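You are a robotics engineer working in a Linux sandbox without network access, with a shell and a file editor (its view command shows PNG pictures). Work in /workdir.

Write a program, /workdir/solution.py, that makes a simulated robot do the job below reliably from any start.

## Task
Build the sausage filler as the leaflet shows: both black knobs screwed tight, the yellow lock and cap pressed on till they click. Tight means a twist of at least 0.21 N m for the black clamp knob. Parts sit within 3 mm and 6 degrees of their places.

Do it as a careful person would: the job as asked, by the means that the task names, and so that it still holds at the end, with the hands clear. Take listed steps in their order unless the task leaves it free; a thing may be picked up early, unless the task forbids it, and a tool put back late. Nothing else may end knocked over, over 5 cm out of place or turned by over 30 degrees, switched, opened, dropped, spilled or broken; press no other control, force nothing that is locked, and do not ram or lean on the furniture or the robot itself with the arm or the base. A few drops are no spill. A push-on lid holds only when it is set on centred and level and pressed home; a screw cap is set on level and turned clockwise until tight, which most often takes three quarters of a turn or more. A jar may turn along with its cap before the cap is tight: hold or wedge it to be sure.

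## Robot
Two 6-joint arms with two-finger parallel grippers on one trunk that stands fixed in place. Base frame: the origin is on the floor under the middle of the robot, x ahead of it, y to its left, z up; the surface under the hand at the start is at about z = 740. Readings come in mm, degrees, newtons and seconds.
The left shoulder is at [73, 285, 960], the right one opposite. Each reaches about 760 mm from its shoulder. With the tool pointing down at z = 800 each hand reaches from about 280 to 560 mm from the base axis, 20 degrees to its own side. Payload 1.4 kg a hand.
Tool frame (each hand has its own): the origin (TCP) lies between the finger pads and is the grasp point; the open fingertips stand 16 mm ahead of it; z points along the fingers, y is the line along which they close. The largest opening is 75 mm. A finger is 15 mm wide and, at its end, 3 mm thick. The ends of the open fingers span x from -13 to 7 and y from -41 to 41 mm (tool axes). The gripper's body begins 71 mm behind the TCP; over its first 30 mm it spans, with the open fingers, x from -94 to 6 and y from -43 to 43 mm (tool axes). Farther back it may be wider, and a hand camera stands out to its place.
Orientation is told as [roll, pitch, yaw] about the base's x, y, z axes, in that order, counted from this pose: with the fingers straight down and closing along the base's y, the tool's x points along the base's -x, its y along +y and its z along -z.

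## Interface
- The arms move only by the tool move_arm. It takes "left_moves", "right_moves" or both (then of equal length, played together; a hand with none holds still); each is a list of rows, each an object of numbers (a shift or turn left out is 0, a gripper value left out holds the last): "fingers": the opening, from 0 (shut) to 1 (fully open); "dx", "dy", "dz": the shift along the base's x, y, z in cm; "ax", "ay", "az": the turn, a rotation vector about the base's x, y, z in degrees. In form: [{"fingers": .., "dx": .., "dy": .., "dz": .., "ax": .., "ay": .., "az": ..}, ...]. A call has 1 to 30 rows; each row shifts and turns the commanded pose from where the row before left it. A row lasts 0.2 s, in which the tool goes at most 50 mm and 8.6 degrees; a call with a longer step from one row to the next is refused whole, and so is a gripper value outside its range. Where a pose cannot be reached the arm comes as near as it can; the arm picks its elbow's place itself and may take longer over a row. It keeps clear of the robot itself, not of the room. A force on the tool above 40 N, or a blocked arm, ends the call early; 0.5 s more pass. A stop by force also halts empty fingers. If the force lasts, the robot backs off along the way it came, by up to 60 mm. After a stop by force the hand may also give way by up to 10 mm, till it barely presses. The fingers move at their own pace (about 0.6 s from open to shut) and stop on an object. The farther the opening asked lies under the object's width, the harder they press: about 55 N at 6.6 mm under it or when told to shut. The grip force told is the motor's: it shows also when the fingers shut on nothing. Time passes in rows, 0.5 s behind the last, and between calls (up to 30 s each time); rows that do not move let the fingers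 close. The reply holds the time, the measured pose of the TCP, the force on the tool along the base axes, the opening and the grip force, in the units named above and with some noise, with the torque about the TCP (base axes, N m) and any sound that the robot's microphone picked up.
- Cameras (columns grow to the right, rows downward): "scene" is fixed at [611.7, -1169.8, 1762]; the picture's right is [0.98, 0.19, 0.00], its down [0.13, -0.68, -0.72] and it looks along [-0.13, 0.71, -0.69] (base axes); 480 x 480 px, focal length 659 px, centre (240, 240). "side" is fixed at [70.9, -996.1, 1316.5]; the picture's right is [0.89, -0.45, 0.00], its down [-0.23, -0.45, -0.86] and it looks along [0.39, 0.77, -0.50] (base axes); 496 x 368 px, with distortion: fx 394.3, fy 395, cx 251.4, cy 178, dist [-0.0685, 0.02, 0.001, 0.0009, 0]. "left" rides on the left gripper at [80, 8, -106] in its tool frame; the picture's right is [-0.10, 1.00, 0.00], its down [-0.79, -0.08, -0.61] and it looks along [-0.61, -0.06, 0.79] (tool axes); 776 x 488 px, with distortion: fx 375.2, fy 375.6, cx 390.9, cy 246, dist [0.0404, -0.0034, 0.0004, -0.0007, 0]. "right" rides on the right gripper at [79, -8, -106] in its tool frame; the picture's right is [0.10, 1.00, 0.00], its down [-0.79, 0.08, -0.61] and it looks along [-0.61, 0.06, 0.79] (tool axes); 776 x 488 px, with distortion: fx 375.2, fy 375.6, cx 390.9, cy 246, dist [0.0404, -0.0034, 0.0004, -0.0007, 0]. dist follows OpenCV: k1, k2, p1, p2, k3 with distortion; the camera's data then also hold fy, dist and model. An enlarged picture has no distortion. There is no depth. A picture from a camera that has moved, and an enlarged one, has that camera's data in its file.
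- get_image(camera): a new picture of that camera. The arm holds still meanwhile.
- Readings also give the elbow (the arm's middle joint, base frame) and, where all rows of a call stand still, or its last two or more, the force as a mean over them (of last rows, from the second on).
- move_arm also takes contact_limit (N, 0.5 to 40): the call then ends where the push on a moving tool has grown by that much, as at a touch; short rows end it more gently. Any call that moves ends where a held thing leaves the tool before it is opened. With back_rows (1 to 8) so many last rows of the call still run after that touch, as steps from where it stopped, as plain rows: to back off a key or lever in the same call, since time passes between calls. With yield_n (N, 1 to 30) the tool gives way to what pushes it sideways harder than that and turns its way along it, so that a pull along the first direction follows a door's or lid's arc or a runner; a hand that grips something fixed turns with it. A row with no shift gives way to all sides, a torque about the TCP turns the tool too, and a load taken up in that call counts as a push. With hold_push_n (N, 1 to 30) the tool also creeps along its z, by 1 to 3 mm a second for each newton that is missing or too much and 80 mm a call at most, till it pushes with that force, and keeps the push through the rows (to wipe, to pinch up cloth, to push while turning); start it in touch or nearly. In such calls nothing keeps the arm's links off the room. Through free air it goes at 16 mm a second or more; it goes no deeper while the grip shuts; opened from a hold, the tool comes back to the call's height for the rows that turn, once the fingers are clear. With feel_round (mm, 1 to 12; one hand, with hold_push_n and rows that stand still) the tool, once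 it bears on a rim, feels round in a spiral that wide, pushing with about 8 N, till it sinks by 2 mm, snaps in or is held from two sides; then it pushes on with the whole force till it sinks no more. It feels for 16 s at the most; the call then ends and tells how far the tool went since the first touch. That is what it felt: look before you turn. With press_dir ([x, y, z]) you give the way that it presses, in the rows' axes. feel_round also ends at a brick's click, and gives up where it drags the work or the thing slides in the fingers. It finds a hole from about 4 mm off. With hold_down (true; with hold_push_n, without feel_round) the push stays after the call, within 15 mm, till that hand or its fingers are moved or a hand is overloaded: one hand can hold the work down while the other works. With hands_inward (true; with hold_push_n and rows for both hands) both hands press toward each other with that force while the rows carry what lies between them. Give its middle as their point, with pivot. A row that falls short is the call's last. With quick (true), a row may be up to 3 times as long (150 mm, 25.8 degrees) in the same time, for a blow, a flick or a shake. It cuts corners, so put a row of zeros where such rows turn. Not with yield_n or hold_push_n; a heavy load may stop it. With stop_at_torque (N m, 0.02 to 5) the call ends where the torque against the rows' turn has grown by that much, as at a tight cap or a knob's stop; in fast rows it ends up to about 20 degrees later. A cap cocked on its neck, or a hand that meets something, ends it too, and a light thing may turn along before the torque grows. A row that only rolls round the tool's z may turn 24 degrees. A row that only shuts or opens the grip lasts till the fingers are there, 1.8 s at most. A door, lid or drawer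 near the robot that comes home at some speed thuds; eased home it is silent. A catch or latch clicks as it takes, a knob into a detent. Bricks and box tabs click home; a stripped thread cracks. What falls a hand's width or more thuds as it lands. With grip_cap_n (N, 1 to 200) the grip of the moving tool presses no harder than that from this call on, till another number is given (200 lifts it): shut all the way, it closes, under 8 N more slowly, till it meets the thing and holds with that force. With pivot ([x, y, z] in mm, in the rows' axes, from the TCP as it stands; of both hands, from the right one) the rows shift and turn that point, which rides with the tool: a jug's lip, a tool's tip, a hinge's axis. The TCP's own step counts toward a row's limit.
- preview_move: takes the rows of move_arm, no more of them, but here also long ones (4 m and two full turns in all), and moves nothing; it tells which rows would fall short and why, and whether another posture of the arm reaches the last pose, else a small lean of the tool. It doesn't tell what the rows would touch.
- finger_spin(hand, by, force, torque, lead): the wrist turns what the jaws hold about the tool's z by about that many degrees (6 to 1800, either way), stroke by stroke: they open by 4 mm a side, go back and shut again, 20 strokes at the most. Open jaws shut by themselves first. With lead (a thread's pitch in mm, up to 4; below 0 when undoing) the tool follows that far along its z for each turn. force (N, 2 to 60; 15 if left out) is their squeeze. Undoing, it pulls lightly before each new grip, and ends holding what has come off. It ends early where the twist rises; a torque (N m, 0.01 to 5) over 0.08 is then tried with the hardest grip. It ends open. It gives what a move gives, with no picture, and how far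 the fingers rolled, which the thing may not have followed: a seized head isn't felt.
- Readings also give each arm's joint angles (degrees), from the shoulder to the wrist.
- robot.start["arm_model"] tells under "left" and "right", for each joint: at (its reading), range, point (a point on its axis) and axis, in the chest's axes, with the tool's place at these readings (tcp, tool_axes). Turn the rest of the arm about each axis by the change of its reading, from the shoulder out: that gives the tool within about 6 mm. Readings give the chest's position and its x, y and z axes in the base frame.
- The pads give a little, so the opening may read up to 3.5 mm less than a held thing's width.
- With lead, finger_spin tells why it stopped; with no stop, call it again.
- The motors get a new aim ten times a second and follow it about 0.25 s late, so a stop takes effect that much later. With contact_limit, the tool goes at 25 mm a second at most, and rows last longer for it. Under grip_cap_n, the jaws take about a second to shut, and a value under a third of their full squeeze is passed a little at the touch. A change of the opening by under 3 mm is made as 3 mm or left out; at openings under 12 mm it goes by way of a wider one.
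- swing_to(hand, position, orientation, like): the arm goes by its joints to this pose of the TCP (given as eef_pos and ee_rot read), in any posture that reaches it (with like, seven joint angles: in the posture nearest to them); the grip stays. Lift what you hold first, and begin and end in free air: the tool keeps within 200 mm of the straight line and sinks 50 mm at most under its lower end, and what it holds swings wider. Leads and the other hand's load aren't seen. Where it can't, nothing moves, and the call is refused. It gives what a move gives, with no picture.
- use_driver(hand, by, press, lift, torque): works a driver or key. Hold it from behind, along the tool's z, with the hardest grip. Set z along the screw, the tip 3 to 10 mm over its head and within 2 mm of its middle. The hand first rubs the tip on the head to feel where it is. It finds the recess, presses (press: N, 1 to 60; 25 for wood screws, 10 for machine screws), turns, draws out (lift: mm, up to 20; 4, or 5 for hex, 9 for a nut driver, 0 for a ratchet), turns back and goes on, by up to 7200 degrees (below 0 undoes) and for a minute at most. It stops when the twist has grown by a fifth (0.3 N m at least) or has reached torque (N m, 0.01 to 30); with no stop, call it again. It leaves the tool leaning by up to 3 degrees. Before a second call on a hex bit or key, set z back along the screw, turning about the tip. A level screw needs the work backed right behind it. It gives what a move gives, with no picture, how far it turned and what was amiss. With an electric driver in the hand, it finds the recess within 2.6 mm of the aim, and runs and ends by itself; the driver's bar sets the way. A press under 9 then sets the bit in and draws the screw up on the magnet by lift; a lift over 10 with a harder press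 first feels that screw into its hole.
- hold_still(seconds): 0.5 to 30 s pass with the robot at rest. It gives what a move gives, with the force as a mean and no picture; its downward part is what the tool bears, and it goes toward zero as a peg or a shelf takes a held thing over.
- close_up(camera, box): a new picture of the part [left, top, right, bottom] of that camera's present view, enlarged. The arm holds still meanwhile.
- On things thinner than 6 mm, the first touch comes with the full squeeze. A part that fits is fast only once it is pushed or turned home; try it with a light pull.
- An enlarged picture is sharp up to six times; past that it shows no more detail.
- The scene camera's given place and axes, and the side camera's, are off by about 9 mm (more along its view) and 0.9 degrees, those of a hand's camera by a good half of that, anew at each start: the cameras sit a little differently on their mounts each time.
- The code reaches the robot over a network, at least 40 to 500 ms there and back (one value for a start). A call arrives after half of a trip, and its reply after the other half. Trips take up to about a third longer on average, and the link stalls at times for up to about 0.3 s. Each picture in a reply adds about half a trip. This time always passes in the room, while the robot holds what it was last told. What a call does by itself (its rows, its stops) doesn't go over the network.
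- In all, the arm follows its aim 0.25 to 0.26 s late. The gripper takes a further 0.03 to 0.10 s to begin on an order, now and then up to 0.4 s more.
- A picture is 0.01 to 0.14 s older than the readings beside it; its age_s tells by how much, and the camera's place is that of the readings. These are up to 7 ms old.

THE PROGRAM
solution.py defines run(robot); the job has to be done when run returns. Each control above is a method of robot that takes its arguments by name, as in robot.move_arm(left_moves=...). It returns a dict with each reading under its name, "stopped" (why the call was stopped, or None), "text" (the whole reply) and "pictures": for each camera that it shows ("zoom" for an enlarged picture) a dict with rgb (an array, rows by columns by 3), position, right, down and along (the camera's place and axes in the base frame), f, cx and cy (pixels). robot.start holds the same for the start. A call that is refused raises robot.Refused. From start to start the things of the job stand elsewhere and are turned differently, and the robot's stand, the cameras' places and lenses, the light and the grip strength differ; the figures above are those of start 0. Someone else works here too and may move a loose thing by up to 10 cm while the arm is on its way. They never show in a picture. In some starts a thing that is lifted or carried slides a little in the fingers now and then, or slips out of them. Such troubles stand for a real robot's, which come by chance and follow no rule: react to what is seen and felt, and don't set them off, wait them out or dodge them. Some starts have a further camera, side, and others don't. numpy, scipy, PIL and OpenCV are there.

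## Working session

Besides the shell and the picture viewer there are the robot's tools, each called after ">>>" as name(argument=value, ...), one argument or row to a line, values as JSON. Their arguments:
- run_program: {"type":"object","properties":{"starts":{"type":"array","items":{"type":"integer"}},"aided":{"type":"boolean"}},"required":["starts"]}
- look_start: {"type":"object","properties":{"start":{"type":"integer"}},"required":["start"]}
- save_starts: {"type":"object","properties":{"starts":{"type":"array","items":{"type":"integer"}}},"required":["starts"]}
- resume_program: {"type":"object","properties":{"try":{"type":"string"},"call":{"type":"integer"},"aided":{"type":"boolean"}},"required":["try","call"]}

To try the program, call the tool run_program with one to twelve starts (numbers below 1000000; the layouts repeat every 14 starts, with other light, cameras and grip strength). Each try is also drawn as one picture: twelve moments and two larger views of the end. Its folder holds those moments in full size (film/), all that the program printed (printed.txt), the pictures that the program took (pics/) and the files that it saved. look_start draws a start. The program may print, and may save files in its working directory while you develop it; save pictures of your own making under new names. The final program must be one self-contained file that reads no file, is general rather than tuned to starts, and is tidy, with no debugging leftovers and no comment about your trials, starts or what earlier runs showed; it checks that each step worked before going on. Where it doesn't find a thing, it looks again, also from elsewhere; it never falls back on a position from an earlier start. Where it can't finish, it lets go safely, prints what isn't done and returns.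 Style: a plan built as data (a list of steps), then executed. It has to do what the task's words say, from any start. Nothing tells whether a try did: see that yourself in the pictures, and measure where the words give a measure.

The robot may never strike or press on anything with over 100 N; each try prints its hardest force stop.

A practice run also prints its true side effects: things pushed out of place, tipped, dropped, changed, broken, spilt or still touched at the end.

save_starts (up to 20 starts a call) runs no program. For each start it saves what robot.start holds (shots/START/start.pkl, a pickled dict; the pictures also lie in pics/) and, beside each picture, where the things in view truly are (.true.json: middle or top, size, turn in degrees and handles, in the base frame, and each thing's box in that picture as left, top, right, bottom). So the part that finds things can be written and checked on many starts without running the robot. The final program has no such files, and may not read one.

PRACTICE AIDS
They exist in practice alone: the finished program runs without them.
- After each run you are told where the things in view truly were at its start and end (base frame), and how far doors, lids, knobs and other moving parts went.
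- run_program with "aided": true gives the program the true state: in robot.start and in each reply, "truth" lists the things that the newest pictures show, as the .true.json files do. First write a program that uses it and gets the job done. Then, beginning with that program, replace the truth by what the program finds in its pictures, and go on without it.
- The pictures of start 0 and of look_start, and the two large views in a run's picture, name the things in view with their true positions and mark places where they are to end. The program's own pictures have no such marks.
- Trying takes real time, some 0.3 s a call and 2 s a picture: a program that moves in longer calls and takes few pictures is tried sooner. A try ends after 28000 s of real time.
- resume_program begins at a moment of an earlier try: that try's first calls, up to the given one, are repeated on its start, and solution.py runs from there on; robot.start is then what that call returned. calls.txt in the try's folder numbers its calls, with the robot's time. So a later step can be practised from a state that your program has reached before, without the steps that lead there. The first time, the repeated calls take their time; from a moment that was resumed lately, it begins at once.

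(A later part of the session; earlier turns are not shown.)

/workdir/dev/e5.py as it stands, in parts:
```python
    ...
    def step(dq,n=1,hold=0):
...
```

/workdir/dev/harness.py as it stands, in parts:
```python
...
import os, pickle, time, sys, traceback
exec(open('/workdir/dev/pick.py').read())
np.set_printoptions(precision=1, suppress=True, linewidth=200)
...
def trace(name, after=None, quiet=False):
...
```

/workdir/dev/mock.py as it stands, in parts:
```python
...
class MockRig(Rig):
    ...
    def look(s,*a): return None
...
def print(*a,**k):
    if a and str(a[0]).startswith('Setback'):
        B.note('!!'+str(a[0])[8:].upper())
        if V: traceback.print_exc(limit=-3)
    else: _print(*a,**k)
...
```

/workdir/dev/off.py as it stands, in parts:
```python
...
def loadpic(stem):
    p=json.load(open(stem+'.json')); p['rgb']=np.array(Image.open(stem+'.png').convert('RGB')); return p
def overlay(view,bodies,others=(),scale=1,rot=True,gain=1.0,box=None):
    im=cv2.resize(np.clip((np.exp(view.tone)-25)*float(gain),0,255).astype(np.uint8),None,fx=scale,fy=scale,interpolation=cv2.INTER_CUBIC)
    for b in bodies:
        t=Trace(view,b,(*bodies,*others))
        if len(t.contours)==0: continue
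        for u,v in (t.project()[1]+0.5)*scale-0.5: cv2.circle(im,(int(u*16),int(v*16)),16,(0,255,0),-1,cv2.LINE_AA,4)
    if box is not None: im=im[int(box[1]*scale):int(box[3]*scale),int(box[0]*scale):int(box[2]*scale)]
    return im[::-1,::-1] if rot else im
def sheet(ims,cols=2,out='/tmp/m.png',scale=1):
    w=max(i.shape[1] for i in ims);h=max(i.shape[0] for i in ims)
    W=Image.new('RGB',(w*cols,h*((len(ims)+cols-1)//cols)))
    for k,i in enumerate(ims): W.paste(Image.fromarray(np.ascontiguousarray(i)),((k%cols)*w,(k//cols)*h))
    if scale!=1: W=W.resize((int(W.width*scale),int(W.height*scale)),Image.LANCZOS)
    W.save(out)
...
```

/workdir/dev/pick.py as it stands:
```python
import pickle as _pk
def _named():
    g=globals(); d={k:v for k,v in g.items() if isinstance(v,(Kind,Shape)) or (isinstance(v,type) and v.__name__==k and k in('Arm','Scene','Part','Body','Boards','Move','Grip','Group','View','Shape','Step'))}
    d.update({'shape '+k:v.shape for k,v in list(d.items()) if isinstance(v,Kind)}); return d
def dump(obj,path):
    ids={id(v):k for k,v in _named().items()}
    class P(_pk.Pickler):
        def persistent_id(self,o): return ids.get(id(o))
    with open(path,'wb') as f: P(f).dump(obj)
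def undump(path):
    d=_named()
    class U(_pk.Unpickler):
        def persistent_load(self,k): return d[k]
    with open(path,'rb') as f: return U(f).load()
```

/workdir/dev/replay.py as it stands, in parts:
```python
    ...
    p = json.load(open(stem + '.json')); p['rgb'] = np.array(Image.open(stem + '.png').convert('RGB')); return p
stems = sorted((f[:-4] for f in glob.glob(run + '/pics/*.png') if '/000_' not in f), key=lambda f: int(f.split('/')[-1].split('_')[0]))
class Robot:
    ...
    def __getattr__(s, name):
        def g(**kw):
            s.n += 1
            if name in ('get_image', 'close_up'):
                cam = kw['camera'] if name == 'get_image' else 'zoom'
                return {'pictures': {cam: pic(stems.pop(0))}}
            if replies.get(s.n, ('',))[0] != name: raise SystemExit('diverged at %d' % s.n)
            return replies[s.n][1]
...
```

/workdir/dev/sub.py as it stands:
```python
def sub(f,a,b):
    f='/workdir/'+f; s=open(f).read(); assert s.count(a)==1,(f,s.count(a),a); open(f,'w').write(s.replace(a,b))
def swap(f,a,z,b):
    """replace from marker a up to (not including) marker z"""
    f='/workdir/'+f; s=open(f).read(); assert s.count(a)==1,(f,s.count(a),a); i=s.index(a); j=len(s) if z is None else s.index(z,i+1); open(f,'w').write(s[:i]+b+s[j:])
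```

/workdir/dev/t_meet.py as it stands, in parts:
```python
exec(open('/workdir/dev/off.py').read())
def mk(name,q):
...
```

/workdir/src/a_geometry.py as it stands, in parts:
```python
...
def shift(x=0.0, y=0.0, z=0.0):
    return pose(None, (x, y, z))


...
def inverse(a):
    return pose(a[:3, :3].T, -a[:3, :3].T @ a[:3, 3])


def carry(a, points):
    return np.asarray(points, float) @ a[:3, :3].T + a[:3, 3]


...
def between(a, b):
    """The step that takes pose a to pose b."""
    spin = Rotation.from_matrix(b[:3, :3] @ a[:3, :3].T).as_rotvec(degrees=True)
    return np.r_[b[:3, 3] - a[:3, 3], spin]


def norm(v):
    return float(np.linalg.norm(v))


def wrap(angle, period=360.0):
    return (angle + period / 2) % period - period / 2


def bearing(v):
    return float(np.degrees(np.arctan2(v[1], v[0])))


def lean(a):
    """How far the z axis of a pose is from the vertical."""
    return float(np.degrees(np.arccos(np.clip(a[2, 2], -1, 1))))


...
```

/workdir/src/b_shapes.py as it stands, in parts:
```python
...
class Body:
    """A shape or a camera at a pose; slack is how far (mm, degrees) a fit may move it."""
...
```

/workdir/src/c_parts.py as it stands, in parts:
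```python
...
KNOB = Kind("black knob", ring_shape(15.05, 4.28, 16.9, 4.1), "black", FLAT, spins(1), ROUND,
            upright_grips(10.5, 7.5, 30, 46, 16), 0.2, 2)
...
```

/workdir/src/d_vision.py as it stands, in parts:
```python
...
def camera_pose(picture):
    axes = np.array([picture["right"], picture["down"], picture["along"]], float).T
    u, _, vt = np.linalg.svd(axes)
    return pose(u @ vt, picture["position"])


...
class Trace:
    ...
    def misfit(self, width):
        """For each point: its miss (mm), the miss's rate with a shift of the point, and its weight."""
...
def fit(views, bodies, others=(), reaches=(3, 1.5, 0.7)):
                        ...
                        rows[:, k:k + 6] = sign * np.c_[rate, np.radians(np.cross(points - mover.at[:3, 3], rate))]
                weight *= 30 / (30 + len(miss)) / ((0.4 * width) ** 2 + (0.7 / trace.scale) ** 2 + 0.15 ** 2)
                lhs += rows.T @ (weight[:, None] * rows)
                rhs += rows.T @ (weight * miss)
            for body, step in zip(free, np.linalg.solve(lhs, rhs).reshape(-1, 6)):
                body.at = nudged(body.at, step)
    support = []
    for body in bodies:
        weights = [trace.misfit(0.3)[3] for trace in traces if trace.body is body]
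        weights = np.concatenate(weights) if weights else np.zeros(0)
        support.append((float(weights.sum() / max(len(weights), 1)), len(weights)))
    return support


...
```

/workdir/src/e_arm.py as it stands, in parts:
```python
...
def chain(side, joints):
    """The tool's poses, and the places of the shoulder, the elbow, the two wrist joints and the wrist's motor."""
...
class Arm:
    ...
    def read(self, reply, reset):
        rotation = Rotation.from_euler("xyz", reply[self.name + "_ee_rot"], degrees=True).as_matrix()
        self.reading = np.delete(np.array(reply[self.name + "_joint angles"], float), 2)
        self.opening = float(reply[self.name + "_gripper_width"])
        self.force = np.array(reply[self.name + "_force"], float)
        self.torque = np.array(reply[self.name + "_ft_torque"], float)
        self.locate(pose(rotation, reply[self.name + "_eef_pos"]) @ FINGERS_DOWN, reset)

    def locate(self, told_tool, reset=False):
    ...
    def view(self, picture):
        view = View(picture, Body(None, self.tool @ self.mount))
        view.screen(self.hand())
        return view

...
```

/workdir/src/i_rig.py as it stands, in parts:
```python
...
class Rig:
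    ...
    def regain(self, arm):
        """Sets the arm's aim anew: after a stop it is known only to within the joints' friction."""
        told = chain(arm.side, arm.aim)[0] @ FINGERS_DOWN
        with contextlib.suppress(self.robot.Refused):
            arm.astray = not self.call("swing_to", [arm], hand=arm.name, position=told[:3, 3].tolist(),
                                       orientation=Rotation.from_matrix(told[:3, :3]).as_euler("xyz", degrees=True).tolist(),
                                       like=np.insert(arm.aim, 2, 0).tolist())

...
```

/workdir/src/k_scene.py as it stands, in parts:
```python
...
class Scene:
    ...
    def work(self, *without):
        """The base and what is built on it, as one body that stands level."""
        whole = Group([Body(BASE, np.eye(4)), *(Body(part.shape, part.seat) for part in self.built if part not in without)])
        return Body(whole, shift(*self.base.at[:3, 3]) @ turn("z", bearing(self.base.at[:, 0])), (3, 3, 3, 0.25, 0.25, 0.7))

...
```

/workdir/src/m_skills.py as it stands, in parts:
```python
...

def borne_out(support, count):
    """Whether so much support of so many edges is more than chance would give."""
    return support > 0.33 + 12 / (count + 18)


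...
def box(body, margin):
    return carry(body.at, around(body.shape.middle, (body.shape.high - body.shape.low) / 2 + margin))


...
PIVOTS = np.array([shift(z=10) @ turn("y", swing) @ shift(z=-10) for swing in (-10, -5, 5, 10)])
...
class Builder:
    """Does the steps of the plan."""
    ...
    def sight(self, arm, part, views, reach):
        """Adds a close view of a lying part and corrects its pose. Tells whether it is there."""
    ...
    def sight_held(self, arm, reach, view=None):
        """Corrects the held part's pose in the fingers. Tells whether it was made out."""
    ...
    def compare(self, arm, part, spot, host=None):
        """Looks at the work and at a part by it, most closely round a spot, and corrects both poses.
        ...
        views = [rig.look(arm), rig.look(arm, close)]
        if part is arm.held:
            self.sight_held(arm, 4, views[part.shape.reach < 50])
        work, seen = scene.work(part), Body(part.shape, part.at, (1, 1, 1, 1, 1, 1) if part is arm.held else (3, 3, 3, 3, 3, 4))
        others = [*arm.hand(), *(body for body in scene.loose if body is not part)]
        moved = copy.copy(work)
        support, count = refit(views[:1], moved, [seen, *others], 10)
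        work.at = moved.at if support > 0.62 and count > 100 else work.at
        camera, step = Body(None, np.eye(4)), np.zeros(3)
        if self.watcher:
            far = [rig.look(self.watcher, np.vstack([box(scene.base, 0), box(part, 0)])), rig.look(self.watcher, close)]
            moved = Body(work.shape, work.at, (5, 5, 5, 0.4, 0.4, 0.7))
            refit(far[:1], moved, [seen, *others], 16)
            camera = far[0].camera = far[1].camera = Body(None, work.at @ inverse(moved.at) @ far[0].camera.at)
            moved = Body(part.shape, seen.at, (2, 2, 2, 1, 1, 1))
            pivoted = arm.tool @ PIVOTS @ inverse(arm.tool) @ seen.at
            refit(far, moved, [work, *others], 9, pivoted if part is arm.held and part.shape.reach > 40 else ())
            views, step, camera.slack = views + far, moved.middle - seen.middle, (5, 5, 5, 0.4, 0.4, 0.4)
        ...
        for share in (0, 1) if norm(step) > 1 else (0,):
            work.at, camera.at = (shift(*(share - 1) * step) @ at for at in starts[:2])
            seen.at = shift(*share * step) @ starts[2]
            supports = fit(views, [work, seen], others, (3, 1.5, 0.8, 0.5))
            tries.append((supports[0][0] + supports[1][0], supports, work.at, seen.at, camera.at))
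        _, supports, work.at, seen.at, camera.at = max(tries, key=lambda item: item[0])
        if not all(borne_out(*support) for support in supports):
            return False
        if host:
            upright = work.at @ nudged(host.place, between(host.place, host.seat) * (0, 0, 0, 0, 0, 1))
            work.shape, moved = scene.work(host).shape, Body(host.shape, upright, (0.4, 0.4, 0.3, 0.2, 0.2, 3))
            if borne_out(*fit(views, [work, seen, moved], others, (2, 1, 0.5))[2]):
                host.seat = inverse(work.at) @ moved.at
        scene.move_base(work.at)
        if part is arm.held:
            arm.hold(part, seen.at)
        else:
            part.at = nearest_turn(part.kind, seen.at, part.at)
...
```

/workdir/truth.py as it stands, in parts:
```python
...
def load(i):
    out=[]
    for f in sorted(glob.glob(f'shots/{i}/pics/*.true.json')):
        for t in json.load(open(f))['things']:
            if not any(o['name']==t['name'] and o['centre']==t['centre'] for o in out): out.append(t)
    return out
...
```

```bash
cd /workdir; export OMP_NUM_THREADS=1 OPENBLAS_NUM_THREADS=1; (printf '%s\n' 2 3 4 8 12 20 | xargs -P 2 -I{} python3 dev/replay.py 041_start{} > /tmp/replay.txt 2>&1 &) ; for s in 2 3 12; do echo == $s; grep -h "sight_square\|take piston\|inspect left piston\|inspect right piston" runs/041_start$s/log.txt | sed -E 's/ +/ /g' | cut -c1-120;  grep -h "compare.*piston \[" runs/041_start$s/log.txt | tail -1 | sed -E 's/ +/ /g' | cut -c1-200; grep '####' runs/041_start$s/log.txt | awk '{printf "%s:%s ", $7, $2}'; echo; awk '/ engage /&&!/=engage/{n=0;k=$0} /compare/{n++} /stir/{st++} /=engage/{printf "%d(%d) ", n, st; st=0}' runs/041_start$s/log.txt; echo; done
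```

```text
== 2
 234 515.1 take piston Move(right tilt 53->53 cost 5.5)
 239 530.3 sight_square right piston -> None sup 0.77/52 yaw 85.6 true 86.0
 242 533.8 sight_square right piston -> None sup 0.79/47 yaw 84.8 true 86.0
 287 610.1 inspect right piston . -> True hue 0.26/31 0.08/13 0.53/17 0.36/11
 287 610.1 compare right piston [ 0. -0. 237.6] -> True sup 0.79/675 0.69/159 true [ 1.4 -1.1 148. ] relerr [-1.2 0.3 -2.2] base [4.3 0.5 0.9 0.5] tilt 0.6/0 yaw -0.4/91
1:127.4 2:127.4 3:127.4 4:245.4 5:374.4 6:404.2 7:454.2 8:515.1 9:610.1 10:706.1 11:780.3 12:842.7 13:903.1 14:1185.6 15:1279.5 16:1548.2 17:1720.3 18:1773.3 19:1795.5 20:1799.2 
1(0) 1(1) 1(0) 1(0) 1(0) 1(0) 1(0) 1(0) 1(1) 1(0) 1(1) 1(0) 1(0) 1(0) 1(0) 2(2) 1(0) 
== 3
 317 756.5 take piston Move(right tilt 26->26 cost 2.7)
 323 777.0 sight_square right piston -> None sup 0.86/55 yaw 51.3 true 51.0
 323 777.0 take piston Move(right tilt 26->26 cost 3.1)
 326 781.3 sight_square right piston -> None sup 0.62/56 yaw 51.7 true 51.0
 329 785.6 sight_square right piston -> None sup 0.66/55 yaw 50.5 true 51.0
 394 915.0 inspect right piston . -> True hue 0.20/59 0.19/59 0.80/20 0.83/12
 394 915.0 compare right piston [ 0. -0. 237.6] -> True sup 0.78/757 0.47/236 true [ 0.4 2.1 148. ] relerr [ 0.3 -1.3 1.6] base [ 3.9 0.1 -0.9 -0.3] tilt 0.9/0 yaw 88.8/90
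1:140.6 2:247.3 3:247.3 4:348.7 5:558.7 6:591.6 7:674.3 8:756.5 9:915.0 10:1030.0 11:1116.0 12:1193.3 13:1254.7 14:1548.0 15:1624.5 16:1987.1 17:2081.6 18:2144.3 19:2172.6 20:2177.0 
1(0) 1(1) 1(0) 1(0) 3(2) 1(0) 1(0) 1(0) 1(1) 1(0) 1(0) 1(1) 1(0) 1(0) 1(0) 
== 12
 386 787.0 take piston Move(right tilt 47->47 cost 4.5)
 392 805.6 sight_square right piston -> None sup 0.64/52 yaw 66.1 true 67.0
 392 805.6 take piston Move(right tilt 47->47 cost 4.5)
 395 808.5 sight_square right piston -> None sup 0.82/55 yaw 67.5 true 67.0
 398 811.9 sight_square right piston -> None sup 0.88/52 yaw 66.9 true 67.0
 443 888.6 inspect right piston . -> True hue 0.28/39 0.20/20 0.58/19 0.67/12
 483 951.0 inspect right piston . -> True hue 0.30/37 0.20/20 0.69/16 0.88/8
 483 951.0 compare right piston [ -0. 0. 237.6] -> True sup 0.83/635 0.68/176 true [ -0.7 -1.9 148. ] relerr [-0. 0.5 -0.5] base [ 2.6 -1. -0.2 -0.8] tilt 0.4/0 yaw -0.3/-180
1:109.0 2:237.9 3:288.1 4:437.9 5:569.4 6:603.0 7:705.7 8:787.0 9:951.0 10:1048.7 11:1118.4 12:1177.0 13:1237.4 14:1584.4 (black:1638.6 14:1638.6 
1(0) 1(1) 4(0) 1(1) 1(0) 1(0) 1(0) 1(0) 1(0) 1(1) 1(0) 1(0) 
```

```bash
cd /workdir; cat > dev/cases.py <<'E'
# cases.py name [glob of runs] [-v] [kind] : re-runs recorded perception cases with the current src
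exec(open('/workdir/dev/off.py').read()); exec(open('/workdir/dev/pick.py').read())
np.set_printoptions(precision=1, suppress=True, linewidth=200)
_stems = {}
def stems_of(run):
    if run not in _stems:
        calls = [int(l.split()[0]) for l in open(run + '/calls.txt') if l.split()[-1] in ('get_image', 'close_up')]
        files = sorted((f[:-4] for f in glob.glob(run + '/pics/*.png') if '/000_' not in f), key=lambda f: int(f.split('/')[-1].split('_')[0]))
        _stems[run] = dict(zip(calls[-len(files):], files))
    return _stems[run]
class FakeRig(Rig):
    def __init__(s, arms, stems): s.arms, s.pics, s.used = arms, [loadpic(f) for f in stems], set()
    def picture(s, arm, points=None):
        eye = (chain(arm.side, arm.reading)[0] @ arm.told_mount)[:3, 3]
        own = [k for k, p in enumerate(s.pics) if norm(np.array(p['position']) - eye) < 8]
        k = next((k for k in own if k not in s.used), own[-1]); s.used.add(k)
        arm.locate(camera_pose(s.pics[k]) @ inverse(arm.told_mount)); return s.pics[k]
LAST = {}
_fit = fit
def fit(views, bodies, others=(), reaches=(3, 1.5, 0.7)):
    r = _fit(views, bodies, others, reaches); LAST['fit'] = (views, bodies, others, r); LAST['n'] = LAST.get('n', 0) + 1; return r
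_refit = refit
def refit(views, body, others, *a, **k):
    r = _refit(views, body, others, *a, **k); LAST['fit'] = (views, [body], others, [r]); LAST.setdefault('refits', []).append(r); return r
def load_case(f):
    run, n = f.split('/cases/')[0], int(f.split('/')[-1][:4])
    arms, S, watcher, args = undump(f); T = pickle.load(open(f[:-4] + '.true', 'rb'))
    b = Builder.__new__(Builder); b.arms, b.scene, b.watcher = arms, S, watcher
    for p in S.parts: p.shape = p.kind.shape
    b.rig = FakeRig(arms, [s for c, s in stems_of(run).items() if n < c <= T['last']])
    LAST.clear(); return b, args, T
def case_files(name, runs='04*'): return sorted(f for f in glob.glob('/workdir/runs/%s/cases/*_%s.pkl' % (runs, name)) if os.path.exists(f[:-4] + '.true') and f.split('/')[-1][5:-4] == name)
def tag(f): return f.split('/')[-3].replace('_start', '/') + ':' + f.split('/')[-1][:4]
def show(out='/tmp/m.png', scale=.85):
    views, bodies, others, r = LAST['fit']; sheet([cv2.resize(overlay(v, bodies, others, gain=1.2), (776, 488)) for v in views], 2, out, scale)
def pmap(f, items):
    import multiprocessing as mp
    with mp.get_context('fork').Pool(2) as p: return p.map(f, items, 1)
def one_compare(f):
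    b, args, T = load_case(f); part = args[1]; t0 = time.process_time(); ok = b.compare(*args); r = LAST['fit'][3]
    e = carry(inverse(b.scene.base.at), part.middle) - carry(inverse(T['base']), T['abs']) if T['abs'] is not None and T['base'] is not None else np.full(3, np.nan)
    return dict(f=f, kind=part.kind.name, held=part is args[0].held, ok=ok, e=e, sup=r, base=between(T['base'], b.scene.base.at)[[0, 1, 2, 5]] if T['base'] is not None else None, cpu=time.process_time() - t0, tilt=(round(lean(part.at), 1), T['tilt']))
def one_sight(f):
    b, args, T = load_case(f); arm, part = args[:2]; e0 = part.middle - T['abs'] if T['abs'] is not None else np.zeros(3)
    t0 = time.process_time(); ok = b.sight(arm, part, args[-1])
    return dict(f=f, kind=part.kind.name, reach=args[-1], ok=ok, e0=e0, e=part.middle - T['abs'] if T['abs'] is not None else np.zeros(3), sup=LAST['refits'], tilt=180 - lean(arm.tool), yaw=(round(bearing(part.at[:, 0])), T['yaw']), cpu=time.process_time() - t0)
def one_held(f):
    b, args, T = load_case(f); arm = args[0]; part = arm.held; e0 = part.middle - T['abs'] if T['abs'] is not None else np.zeros(3); g0 = arm.grip
    ok = b.sight_held(*args[:2])
    return dict(f=f, kind=part.kind.name, ok=ok, e0=e0, e=part.middle - T['abs'] if T['abs'] is not None else np.zeros(3), sup=LAST['refits'], move=between(g0, arm.grip))
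def sups(r): return ' '.join('%.2f/%d' % x for x in r)
E
sleep 420; cat /tmp/replay.txt | grep "^041\|diverged"
```

```text
041_start2 856 105 /tmp/tmpivvapbne
041_start3 941 102 /tmp/tmpu6w91jkw
041_start8 320 43 /tmp/tmpu8f5hm59
041_start4 659 81 /tmp/tmpppkesdyj
041_start20 346 46 /tmp/tmpgrozec_1
```

```bash
cd /workdir; sleep 45; cat > /tmp/c1.py <<'E'
exec(open('/workdir/dev/cases.py').read())
R = pmap(one_compare, case_files('compare')); pickle.dump(R, open('/tmp/cmp.pkl', 'wb'))
E
cat > /tmp/c2.py <<'E'
exec(open('/workdir/dev/cases.py').read())
R = pickle.load(open('/tmp/cmp.pkl', 'rb')); print(len(R), 'cpu %.1f' % np.mean([r['cpu'] for r in R]))
for k in sorted({(r['kind'], r['held']) for r in R}):
    some = [r for r in R if (r['kind'], r['held']) == k]; e = np.array([r['e'] for r in some]); good = [r for r in some if np.abs(r['e']).max() < 2]
    print('%-12s %d n=%2d bad=%2d rms %s work %s part %s' % (*k, len(some), len(some) - len(good), np.sqrt(np.mean([r['e'] ** 2 for r in good], 0)), *(np.percentile([r['sup'][i][0] * 100 for r in good], (0, 10, 50)).astype(int) for i in (0, 1))))
seen = {}
for r in R:
    if not np.abs(r['e']).max() < 2 or not r['ok']:
        k = tag(r['f']).split(':')[0], r['kind']; seen[k] = seen.get(k, 0) + 1
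        if seen[k] <= 3: print(tag(r['f']), r['kind'], r['held'], r['ok'], r['e'], sups(r['sup']), r['base'], r['tilt'])
E
export OMP_NUM_THREADS=1 OPENBLAS_NUM_THREADS=1; time python3 /tmp/c1.py; python3 /tmp/c2.py
```

```text
202 cpu 1.6
barrel       0 n= 4 bad= 0 rms [0.4 0.4 0.1] work [72 74 80] part [88 88 89]
barrel       1 n= 8 bad= 0 rms [0.3 0.3 0.3] work [72 74 78] part [84 85 89]
black knob   0 n= 5 bad= 2 rms [0.7 0.9 1.9] work [68 69 73] part [88 88 88]
black knob   1 n=10 bad= 4 rms [0.7 0.7 1.6] work [66 67 70] part [87 88 91]
blue ring    0 n=10 bad= 0 rms [0.7 0.5 0.7] work [72 73 77] part [52 53 84]
blue ring    1 n=20 bad= 0 rms [0.4 0.5 0.4] work [71 71 74] part [77 77 86]
hand wheel   0 n= 3 bad= 1 rms [0.8 0.6 0.3] work [65 65 66] part [76 76 77]
hand wheel   1 n=10 bad= 7 rms [0.6 0.9 0.5] work [67 67 69] part [77 77 79]
nozzle       0 n= 8 bad= 0 rms [0.5 0.7 0.6] work [82 82 85] part [75 77 80]
nozzle       1 n=17 bad= 1 rms [0.8 0.6 0.5] work [79 80 84] part [63 77 81]
piston       0 n= 4 bad= 2 rms [0.2 1.  1.2] work [77 78 80] part [47 49 57]
piston       1 n=25 bad=21 rms [1.  1.7 1.2] work [72 72 73] part [62 63 67]
red bridge   0 n= 3 bad= 0 rms [0.3 0.9 0.4] work [72 72 73] part [76 77 83]
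red bridge   1 n=12 bad= 0 rms [0.4 0.6 0.5] work [69 72 76] part [76 83 89]
washer       0 n= 6 bad= 0 rms [0.3 0.8 0.3] work [71 71 73] part [89 89 91]
washer       1 n=12 bad= 1 rms [0.3 0.7 0.3] work [70 71 73] part [81 82 87]
yellow cap   0 n= 2 bad= 0 rms [0.9 1.1 0. ] work [70 70 71] part [94 94 94]
yellow cap   1 n= 4 bad= 0 rms [0.8 1.  0.4] work [68 68 70] part [85 86 88]
yellow lock  0 n= 8 bad= 2 rms [0.5 0.6 0.3] work [75 75 78] part [81 82 84]
yellow lock  1 n=31 bad=19 rms [0.3 0.5 0.7] work [73 75 78] part [73 77 86]
041/1:0241 yellow lock True True [ 3.4  1.5 -2.9] 0.78/564 0.57/150 [ 1.8 -0.6  0.3  0.3] (0.9, 167.0)
041/1:0247 yellow lock True True [ 3.   2.9 -8.6] 0.82/456 0.59/134 [ 1.8 -1.3  0.7  0.4] (0.7, 166.0)
041/1:0260 yellow lock False True [ 5.5  0.1 -8.3] 0.81/501 0.65/182 [-1.4 -0.9  1.7  0.1] (2.9, 180.0)
041/12:0409 piston True True [-0.7  2.4  1.5] 0.68/538 0.65/355 [ 5.8 -1.9 -2.3 -0.7] (2.1, 2.0)
041/12:0439 piston False True [ 1.8  3.5 -0.7] 0.81/631 0.61/188 [ 4.2 -2.4 -0.2 -1.2] (0.7, 0.0)
041/12:0459 piston True True [-2.7  2.6  1.8] 0.71/334 0.71/367 0.92/192 [ 4.8  0.2 -2.9 -1.3] (0.9, 1.0)
041/12:0627 black knob True True [0.3 0.3 2.5] 0.75/1054 0.93/243 [ 1.2 -3.6 -0.8 -0.5] (0.5, 1.0)
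041/12:0632 black knob True True [0.7 1.  2.4] 0.75/985 0.91/242 [ 0.3 -4.1 -0.4 -0.5] (0.3, 0.0)
041/12:0646 black knob False True [0.5 0.4 2.3] 0.77/808 0.88/476 [ 1.1 -2.5 -1.2 -0.7] (0.3, 0.0)
041/2:0283 piston False True [-1.2  0.3 -2.2] 0.79/675 0.69/159 [4.3 0.5 0.9 0.5] (0.6, 0.0)
041/2:0595 black knob True True [-0.5  0.4  2. ] 0.77/2203 0.88/245 [ 1.  -0.3 -0.6 -0.8] (0.9, 1.0)
041/2:0734 hand wheel True True [-1.3  2.7  1.8] 0.75/1526 0.63/838 [ 2.3 -3.  -0.8 -0.7] (0.4, 0.0)
041/2:0740 hand wheel True True [-1.1  3.3  1.9] 0.70/1366 0.84/835 0.68/92 [ 1.3 -3.5 -1.  -1. ] (0.4, 0.0)
041/2:0750 hand wheel True True [-0.9  2.6  2. ] 0.68/1438 0.86/834 0.66/62 [ 3.  -3.7 -0.9 -0.5] (1.1, 1.0)
041/20:0138 nozzle True True [ 1.5  2.9 -1.9] 0.83/893 0.61/330 [ 1.1 -2.1 -0.7 -0.1] (94.7, 0.0)
041/3:0339 piston True True [-2.4 -1.5  1.7] 0.69/582 0.63/463 [ 4.4 -2.6 -0.8 -0.2] (2.0, 2.0)
041/3:0348 piston True True [-2.3 -1.5  2.7] 0.65/398 0.74/466 0.81/151 [ 5.2 -3.3 -1.2  0.1] (0.1, 0.0)
041/3:0357 piston True True [-2.7 -2.   2.2] 0.67/386 0.75/469 0.82/151 [ 5.  -2.6 -1.4 -0. ] (0.2, 0.0)
041/3:0474 washer True True [ 2.1  0.2 -0.9] 0.72/938 0.40/229 [ 3.  -0.7 -1.1 -1. ] (2.6, 0.0)
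041/3:0559 black knob False True [-0.2 -0.9  2.2] 0.65/1324 0.91/494 [ 3.6 -2.2 -0.4 -0.6] (0.1, 0.0)
041/3:0684 black knob True True [ 0.9 -1.   2. ] 0.67/1412 0.90/215 [ 1.9 -0.4  1.8 -1. ] (0.7, 0.0)
041/4:0430 piston True True [-2.3 -1.8  1.6] 0.76/488 0.66/328 [11.5 -0.1  0.5 -0.3] (1.0, 1.0)
041/4:0438 piston True True [-4.1 -3.1  2.9] 0.67/299 0.75/336 0.83/191 [10.6  0.9 -4.1 -0.5] (0.3, 0.0)
041/4:0451 piston True True [-3.7 -3.   2.7] 0.70/316 0.74/333 0.83/196 [ 9.7  1.9 -4.1 -0.7] (0.3, 0.0)
041/9:0307 yellow lock True True [  -4.3 -115.5    3.4] 0.39/1403 0.87/285 [  -1.8   -5.    -1.6 -174.1] (1.5, 1.0)
041/9:0317 yellow lock True True [  -7.7 -123.6    3.4] 0.41/1291 0.87/285 [  -1.3   -5.    -2.4 -174. ] (1.1, 1.0)
041/9:0333 yellow lock True True [  -8.9 -120.8    2. ] 0.43/1231 0.85/289 [  -1.1   -3.6   -1.9 -173.6] (1.5, 1.0)
real	2m49.712s
user	5m26.636s
sys	0m5.559s
```

```bash
cd /workdir; cat > /tmp/c3.py <<'E'
exec(open('/workdir/dev/cases.py').read())
r = one_compare(glob.glob('/workdir/runs/%s/cases/%s_compare.pkl' % (sys.argv[1], sys.argv[2]))[0]); print(r['e'], sups(r['sup']), r['base'], r['tilt'], sups(LAST['refits'])); show(scale=.9)
E
python3 /tmp/c3.py 041_start3 0348; cp /tmp/m.png /tmp/m1.png;  python3 /tmp/c3.py 041_start2 0740
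```

```text
[-2.3 -1.5  2.7] 0.65/398 0.74/466 0.81/151 [ 5.2 -3.3 -1.2  0.1] (0.1, 0.0) 0.71/106 0.64/56 0.73/272 0.77/270
[-1.1  3.3  1.9] 0.70/1366 0.84/835 0.68/92 [ 1.3 -3.5 -1.  -1. ] (0.4, 0.0) 0.82/218 0.76/130 0.76/657 0.84/406
```

View /tmp/m1.png

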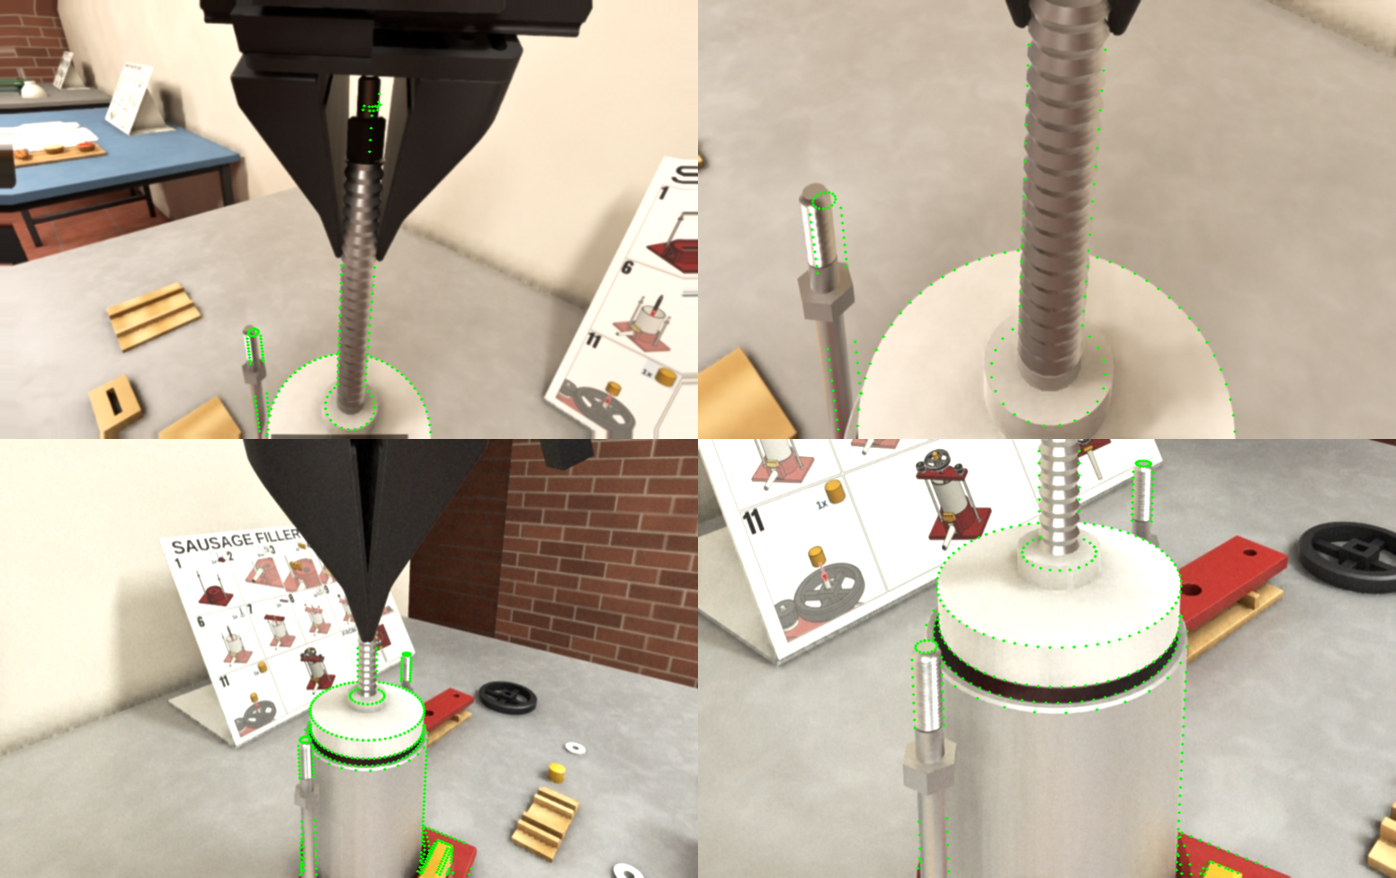

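View /tmp/m.png

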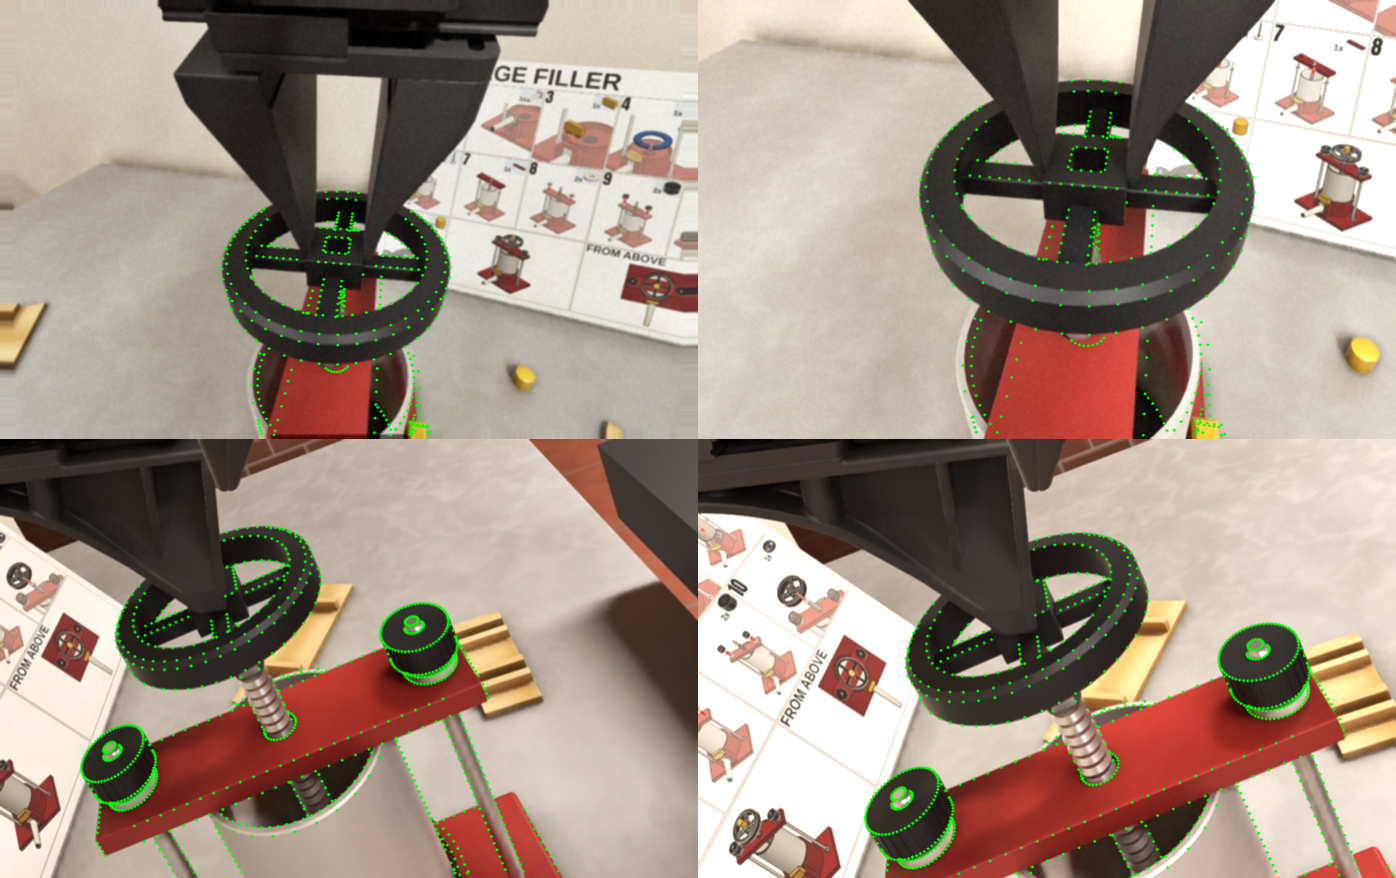

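```bash
cd /workdir; cp -r src /tmp/src_bak5; python3 - <<'E'
exec(open('dev/sub.py').read())
sub('src/d_vision.py','''        weights = [trace.misfit(0.3)[3] for trace in traces if trace.body is body]
        weights = np.concatenate(weights) if weights else np.zeros(0)
        support.append((float(weights.sum() / max(len(weights), 1)), len(weights)))
''','''        found = [trace.misfit(0.3)[3] for trace in traces if trace.body is body]
        say = sum(len(some) / (len(some) + 60) for some in found)
        support.append((sum(some.sum() / (len(some) + 60) for some in found) / max(say, 1e-6), sum(map(len, found))))
''')
swap('src/m_skills.py','        camera, step = Body(None, np.eye(4)), np.zeros(3)\n','        if host:\n','''        camera, starts = Body(None, np.eye(4)), [np.zeros((2, 3))]
        if self.watcher:
            far = [rig.look(self.watcher, np.vstack([box(scene.base, 0), box(part, 0)])), rig.look(self.watcher, close)]
            moved = Body(work.shape, work.at, (5, 5, 5, 0.4, 0.4, 0.7))
            refit(far[:1], moved, [seen, *others], 16)
            camera = far[0].camera = far[1].camera = Body(None, work.at @ inverse(moved.at) @ far[0].camera.at)
            moved = Body(part.shape, seen.at, (2, 2, 2, 1, 1, 1))
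            pivoted = arm.tool @ PIVOTS @ inverse(arm.tool) @ seen.at
            refit(far, moved, [work, *others], 9, pivoted if part is arm.held and part.shape.reach > 40 else ())
            views, step, camera.slack = views + far, moved.middle - seen.middle, (5, 5, 5, 0.4, 0.4, 0.4)
            seen.at = shift(*-step) @ moved.at if norm(between(seen.at, moved.at)[3:5]) > 2.5 else seen.at
            starts = reconciled(step, *(unit(close.mean(0) - view.eye) for view in views[::2]))
        poses, tries = (work.at, camera.at, seen.at), []
        for of_work, of_part in starts:
            work.at, camera.at, seen.at = (shift(*step) @ at for step, at in zip((of_work, of_work, of_part), poses))
            supports = fit(views, [work, seen], others, (2.5, 1.2, 0.6))
            tries.append((supports[0][0] + supports[1][0], supports, work.at, seen.at, camera.at))
        _, supports, work.at, seen.at, camera.at = max(tries, key=lambda item: item[0])
        if supports[0][0] < 0.5 or not all(borne_out(*support) for support in supports):
            return False
''')
sub('src/m_skills.py','def borne_out(','''def reconciled(step, own, other):
    """Shifts of the work and of a part that may square two cameras' views, when the other sees the part off by a step.

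    Each camera is least sure along its own line of sight.
    """
    across, aside = (way - other * (way @ other) for way in (step, own))
    found = []
    for gap in (own * (across @ aside) / (aside @ aside + 0.05), step, across, across - 3.5 * other, across + 3.5 * other):
        if all(norm(gap - old) > 1.5 for old in found):
            found.append(gap)
    return [(-gap, 0 * gap) for gap in found] + [(0 * step, step)] * (norm(step) > 1.5)


def borne_out(''')
sub('src/a_geometry.py','def wrap(','''def unit(v):
    return v / norm(v)


def wrap(''')
sub('dev/cases.py',"    return dict(f=f, kind=part.kind.name, held=","    if part.kind is KNOB: e = e - (0, 0, 2)\n    return dict(f=f, kind=part.kind.name, held=")
sub('dev/cases.py',"ok = b.compare(*args); r = LAST['fit'][3]","_b = borne_out; S = []; globals()['borne_out'] = lambda *s: (S.append(s), _b(*s))[1]; ok = b.compare(*args); globals()['borne_out'] = _b; r = (S[part is args[0].held:] + LAST['fit'][3])[:2]")
E
export OMP_NUM_THREADS=1 OPENBLAS_NUM_THREADS=1; time python3 /tmp/c1.py; python3 /tmp/c2.py
```

```text
202 cpu 1.7
barrel       0 n= 4 bad= 0 rms [0.4 0.4 0.2] work [76 76 78] part [88 88 89]
barrel       1 n= 8 bad= 0 rms [0.3 0.3 0.3] work [75 75 79] part [85 87 90]
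black knob   0 n= 5 bad= 0 rms [0.7 0.8 0.2] work [67 67 69] part [87 87 88]
black knob   1 n=10 bad= 0 rms [0.7 0.7 0.4] work [66 67 73] part [86 86 90]
blue ring    0 n=10 bad= 0 rms [0.8 0.6 0.7] work [73 74 77] part [43 51 84]
blue ring    1 n=20 bad= 0 rms [0.4 0.5 0.4] work [72 72 74] part [77 78 86]
hand wheel   0 n= 3 bad= 0 rms [0.6 0.6 0.4] work [64 65 67] part [65 67 76]
hand wheel   1 n=10 bad= 0 rms [0.8 0.6 0.4] work [64 66 70] part [77 77 79]
nozzle       0 n= 8 bad= 0 rms [0.6 0.7 0.5] work [82 83 85] part [73 76 80]
nozzle       1 n=17 bad= 1 rms [0.8 0.5 0.4] work [80 81 85] part [65 77 81]
piston       0 n= 4 bad= 2 rms [0.2 0.8 0.6] work [77 78 80] part [66 66 68]
piston       1 n=25 bad=17 rms [0.8 1.2 0.9] work [64 66 70] part [63 65 69]
red bridge   0 n= 3 bad= 0 rms [0.3 0.9 0.4] work [73 73 75] part [77 78 83]
red bridge   1 n=12 bad= 0 rms [0.4 0.6 0.5] work [71 72 73] part [80 83 89]
washer       0 n= 6 bad= 0 rms [0.3 0.8 0.3] work [72 73 74] part [89 89 91]
washer       1 n=12 bad= 0 rms [0.3 0.7 0.3] work [71 72 75] part [76 81 86]
yellow cap   0 n= 2 bad= 0 rms [0.9 1.1 0.1] work [73 73 73] part [94 94 94]
yellow cap   1 n= 4 bad= 0 rms [0.8 1.  0.4] work [69 70 71] part [86 87 90]
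yellow lock  0 n= 8 bad= 2 rms [0.5 0.6 0.4] work [78 78 79] part [81 82 84]
yellow lock  1 n=31 bad=19 rms [0.3 0.5 0.7] work [74 78 79] part [73 78 86]
041/1:0241 yellow lock True True [ 3.7  1.6 -3. ] 0.79/564 0.55/148 [ 1.8 -0.9  0.4  0.3] (0.9, 167.0)
041/1:0247 yellow lock True True [ 3.2  2.9 -8.7] 0.83/455 0.59/132 [ 1.7 -1.5  0.8  0.4] (0.7, 166.0)
041/1:0260 yellow lock False True [ 4.4  0.  -7.3] 0.82/503 0.74/156 [-1.2  0.2  0.1  0.1] (3.0, 180.0)
041/12:0409 piston True True [-1.2  2.8  1.9] 0.68/538 0.60/362 [ 6.8 -1.8 -1.1 -0.7] (2.2, 2.0)
041/12:0439 piston False True [ 1.8  3.5 -0.7] 0.81/631 0.63/191 [ 4.2 -2.3 -0.2 -1.1] (0.7, 0.0)
041/12:0459 piston True True [-2.7  2.7  1.9] 0.74/525 0.68/367 [ 4.8  0.1 -2.9 -1.2] (0.8, 1.0)
041/2:0283 piston False True [-1.2  0.3 -2.1] 0.79/671 0.69/159 [4.3 0.5 0.9 0.5] (0.6, 0.0)
041/20:0138 nozzle True True [ 1.6  2.9 -1.9] 0.85/893 0.61/332 [ 1.1 -2.1 -0.7 -0.1] (94.7, 0.0)
041/3:0366 piston True True [-2.4 -1.7  2.9] 0.59/538 0.72/469 [ 5.5 -2.3 -1.6  0.2] (0.6, 1.0)
041/4:0430 piston True True [-2.3 -1.7  1.6] 0.70/499 0.68/327 [11.5 -0.1  0.5 -0.3] (1.0, 1.0)
041/4:0451 piston True True [-3.7 -3.   2.7] 0.72/510 0.73/331 [ 9.7  1.9 -4.1 -0.7] (0.3, 0.0)
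041/4:0460 piston True True [-2.1 -2.2  2.9] 0.70/515 0.72/333 [ 9.4  1.2 -4.  -0.9] (0.4, 0.0)
041/9:0307 yellow lock True True [  -1.9 -112.4    1. ] 0.52/1377 0.88/283 [  -2.3   -0.4   -0.2 -173.6] (1.0, 1.0)
041/9:0317 yellow lock True True [  -5.1 -120.3    0.6] 0.55/1278 0.88/289 [  -2.1   -0.4    0.3 -173.8] (1.2, 1.0)
041/9:0333 yellow lock True True [  -7.2 -118.9    0.3] 0.57/1217 0.88/292 [  -1.7   -0.7    0.9 -173.3] (1.2, 1.0)
real	3m14.043s
user	5m59.705s
sys	0m5.466s
```

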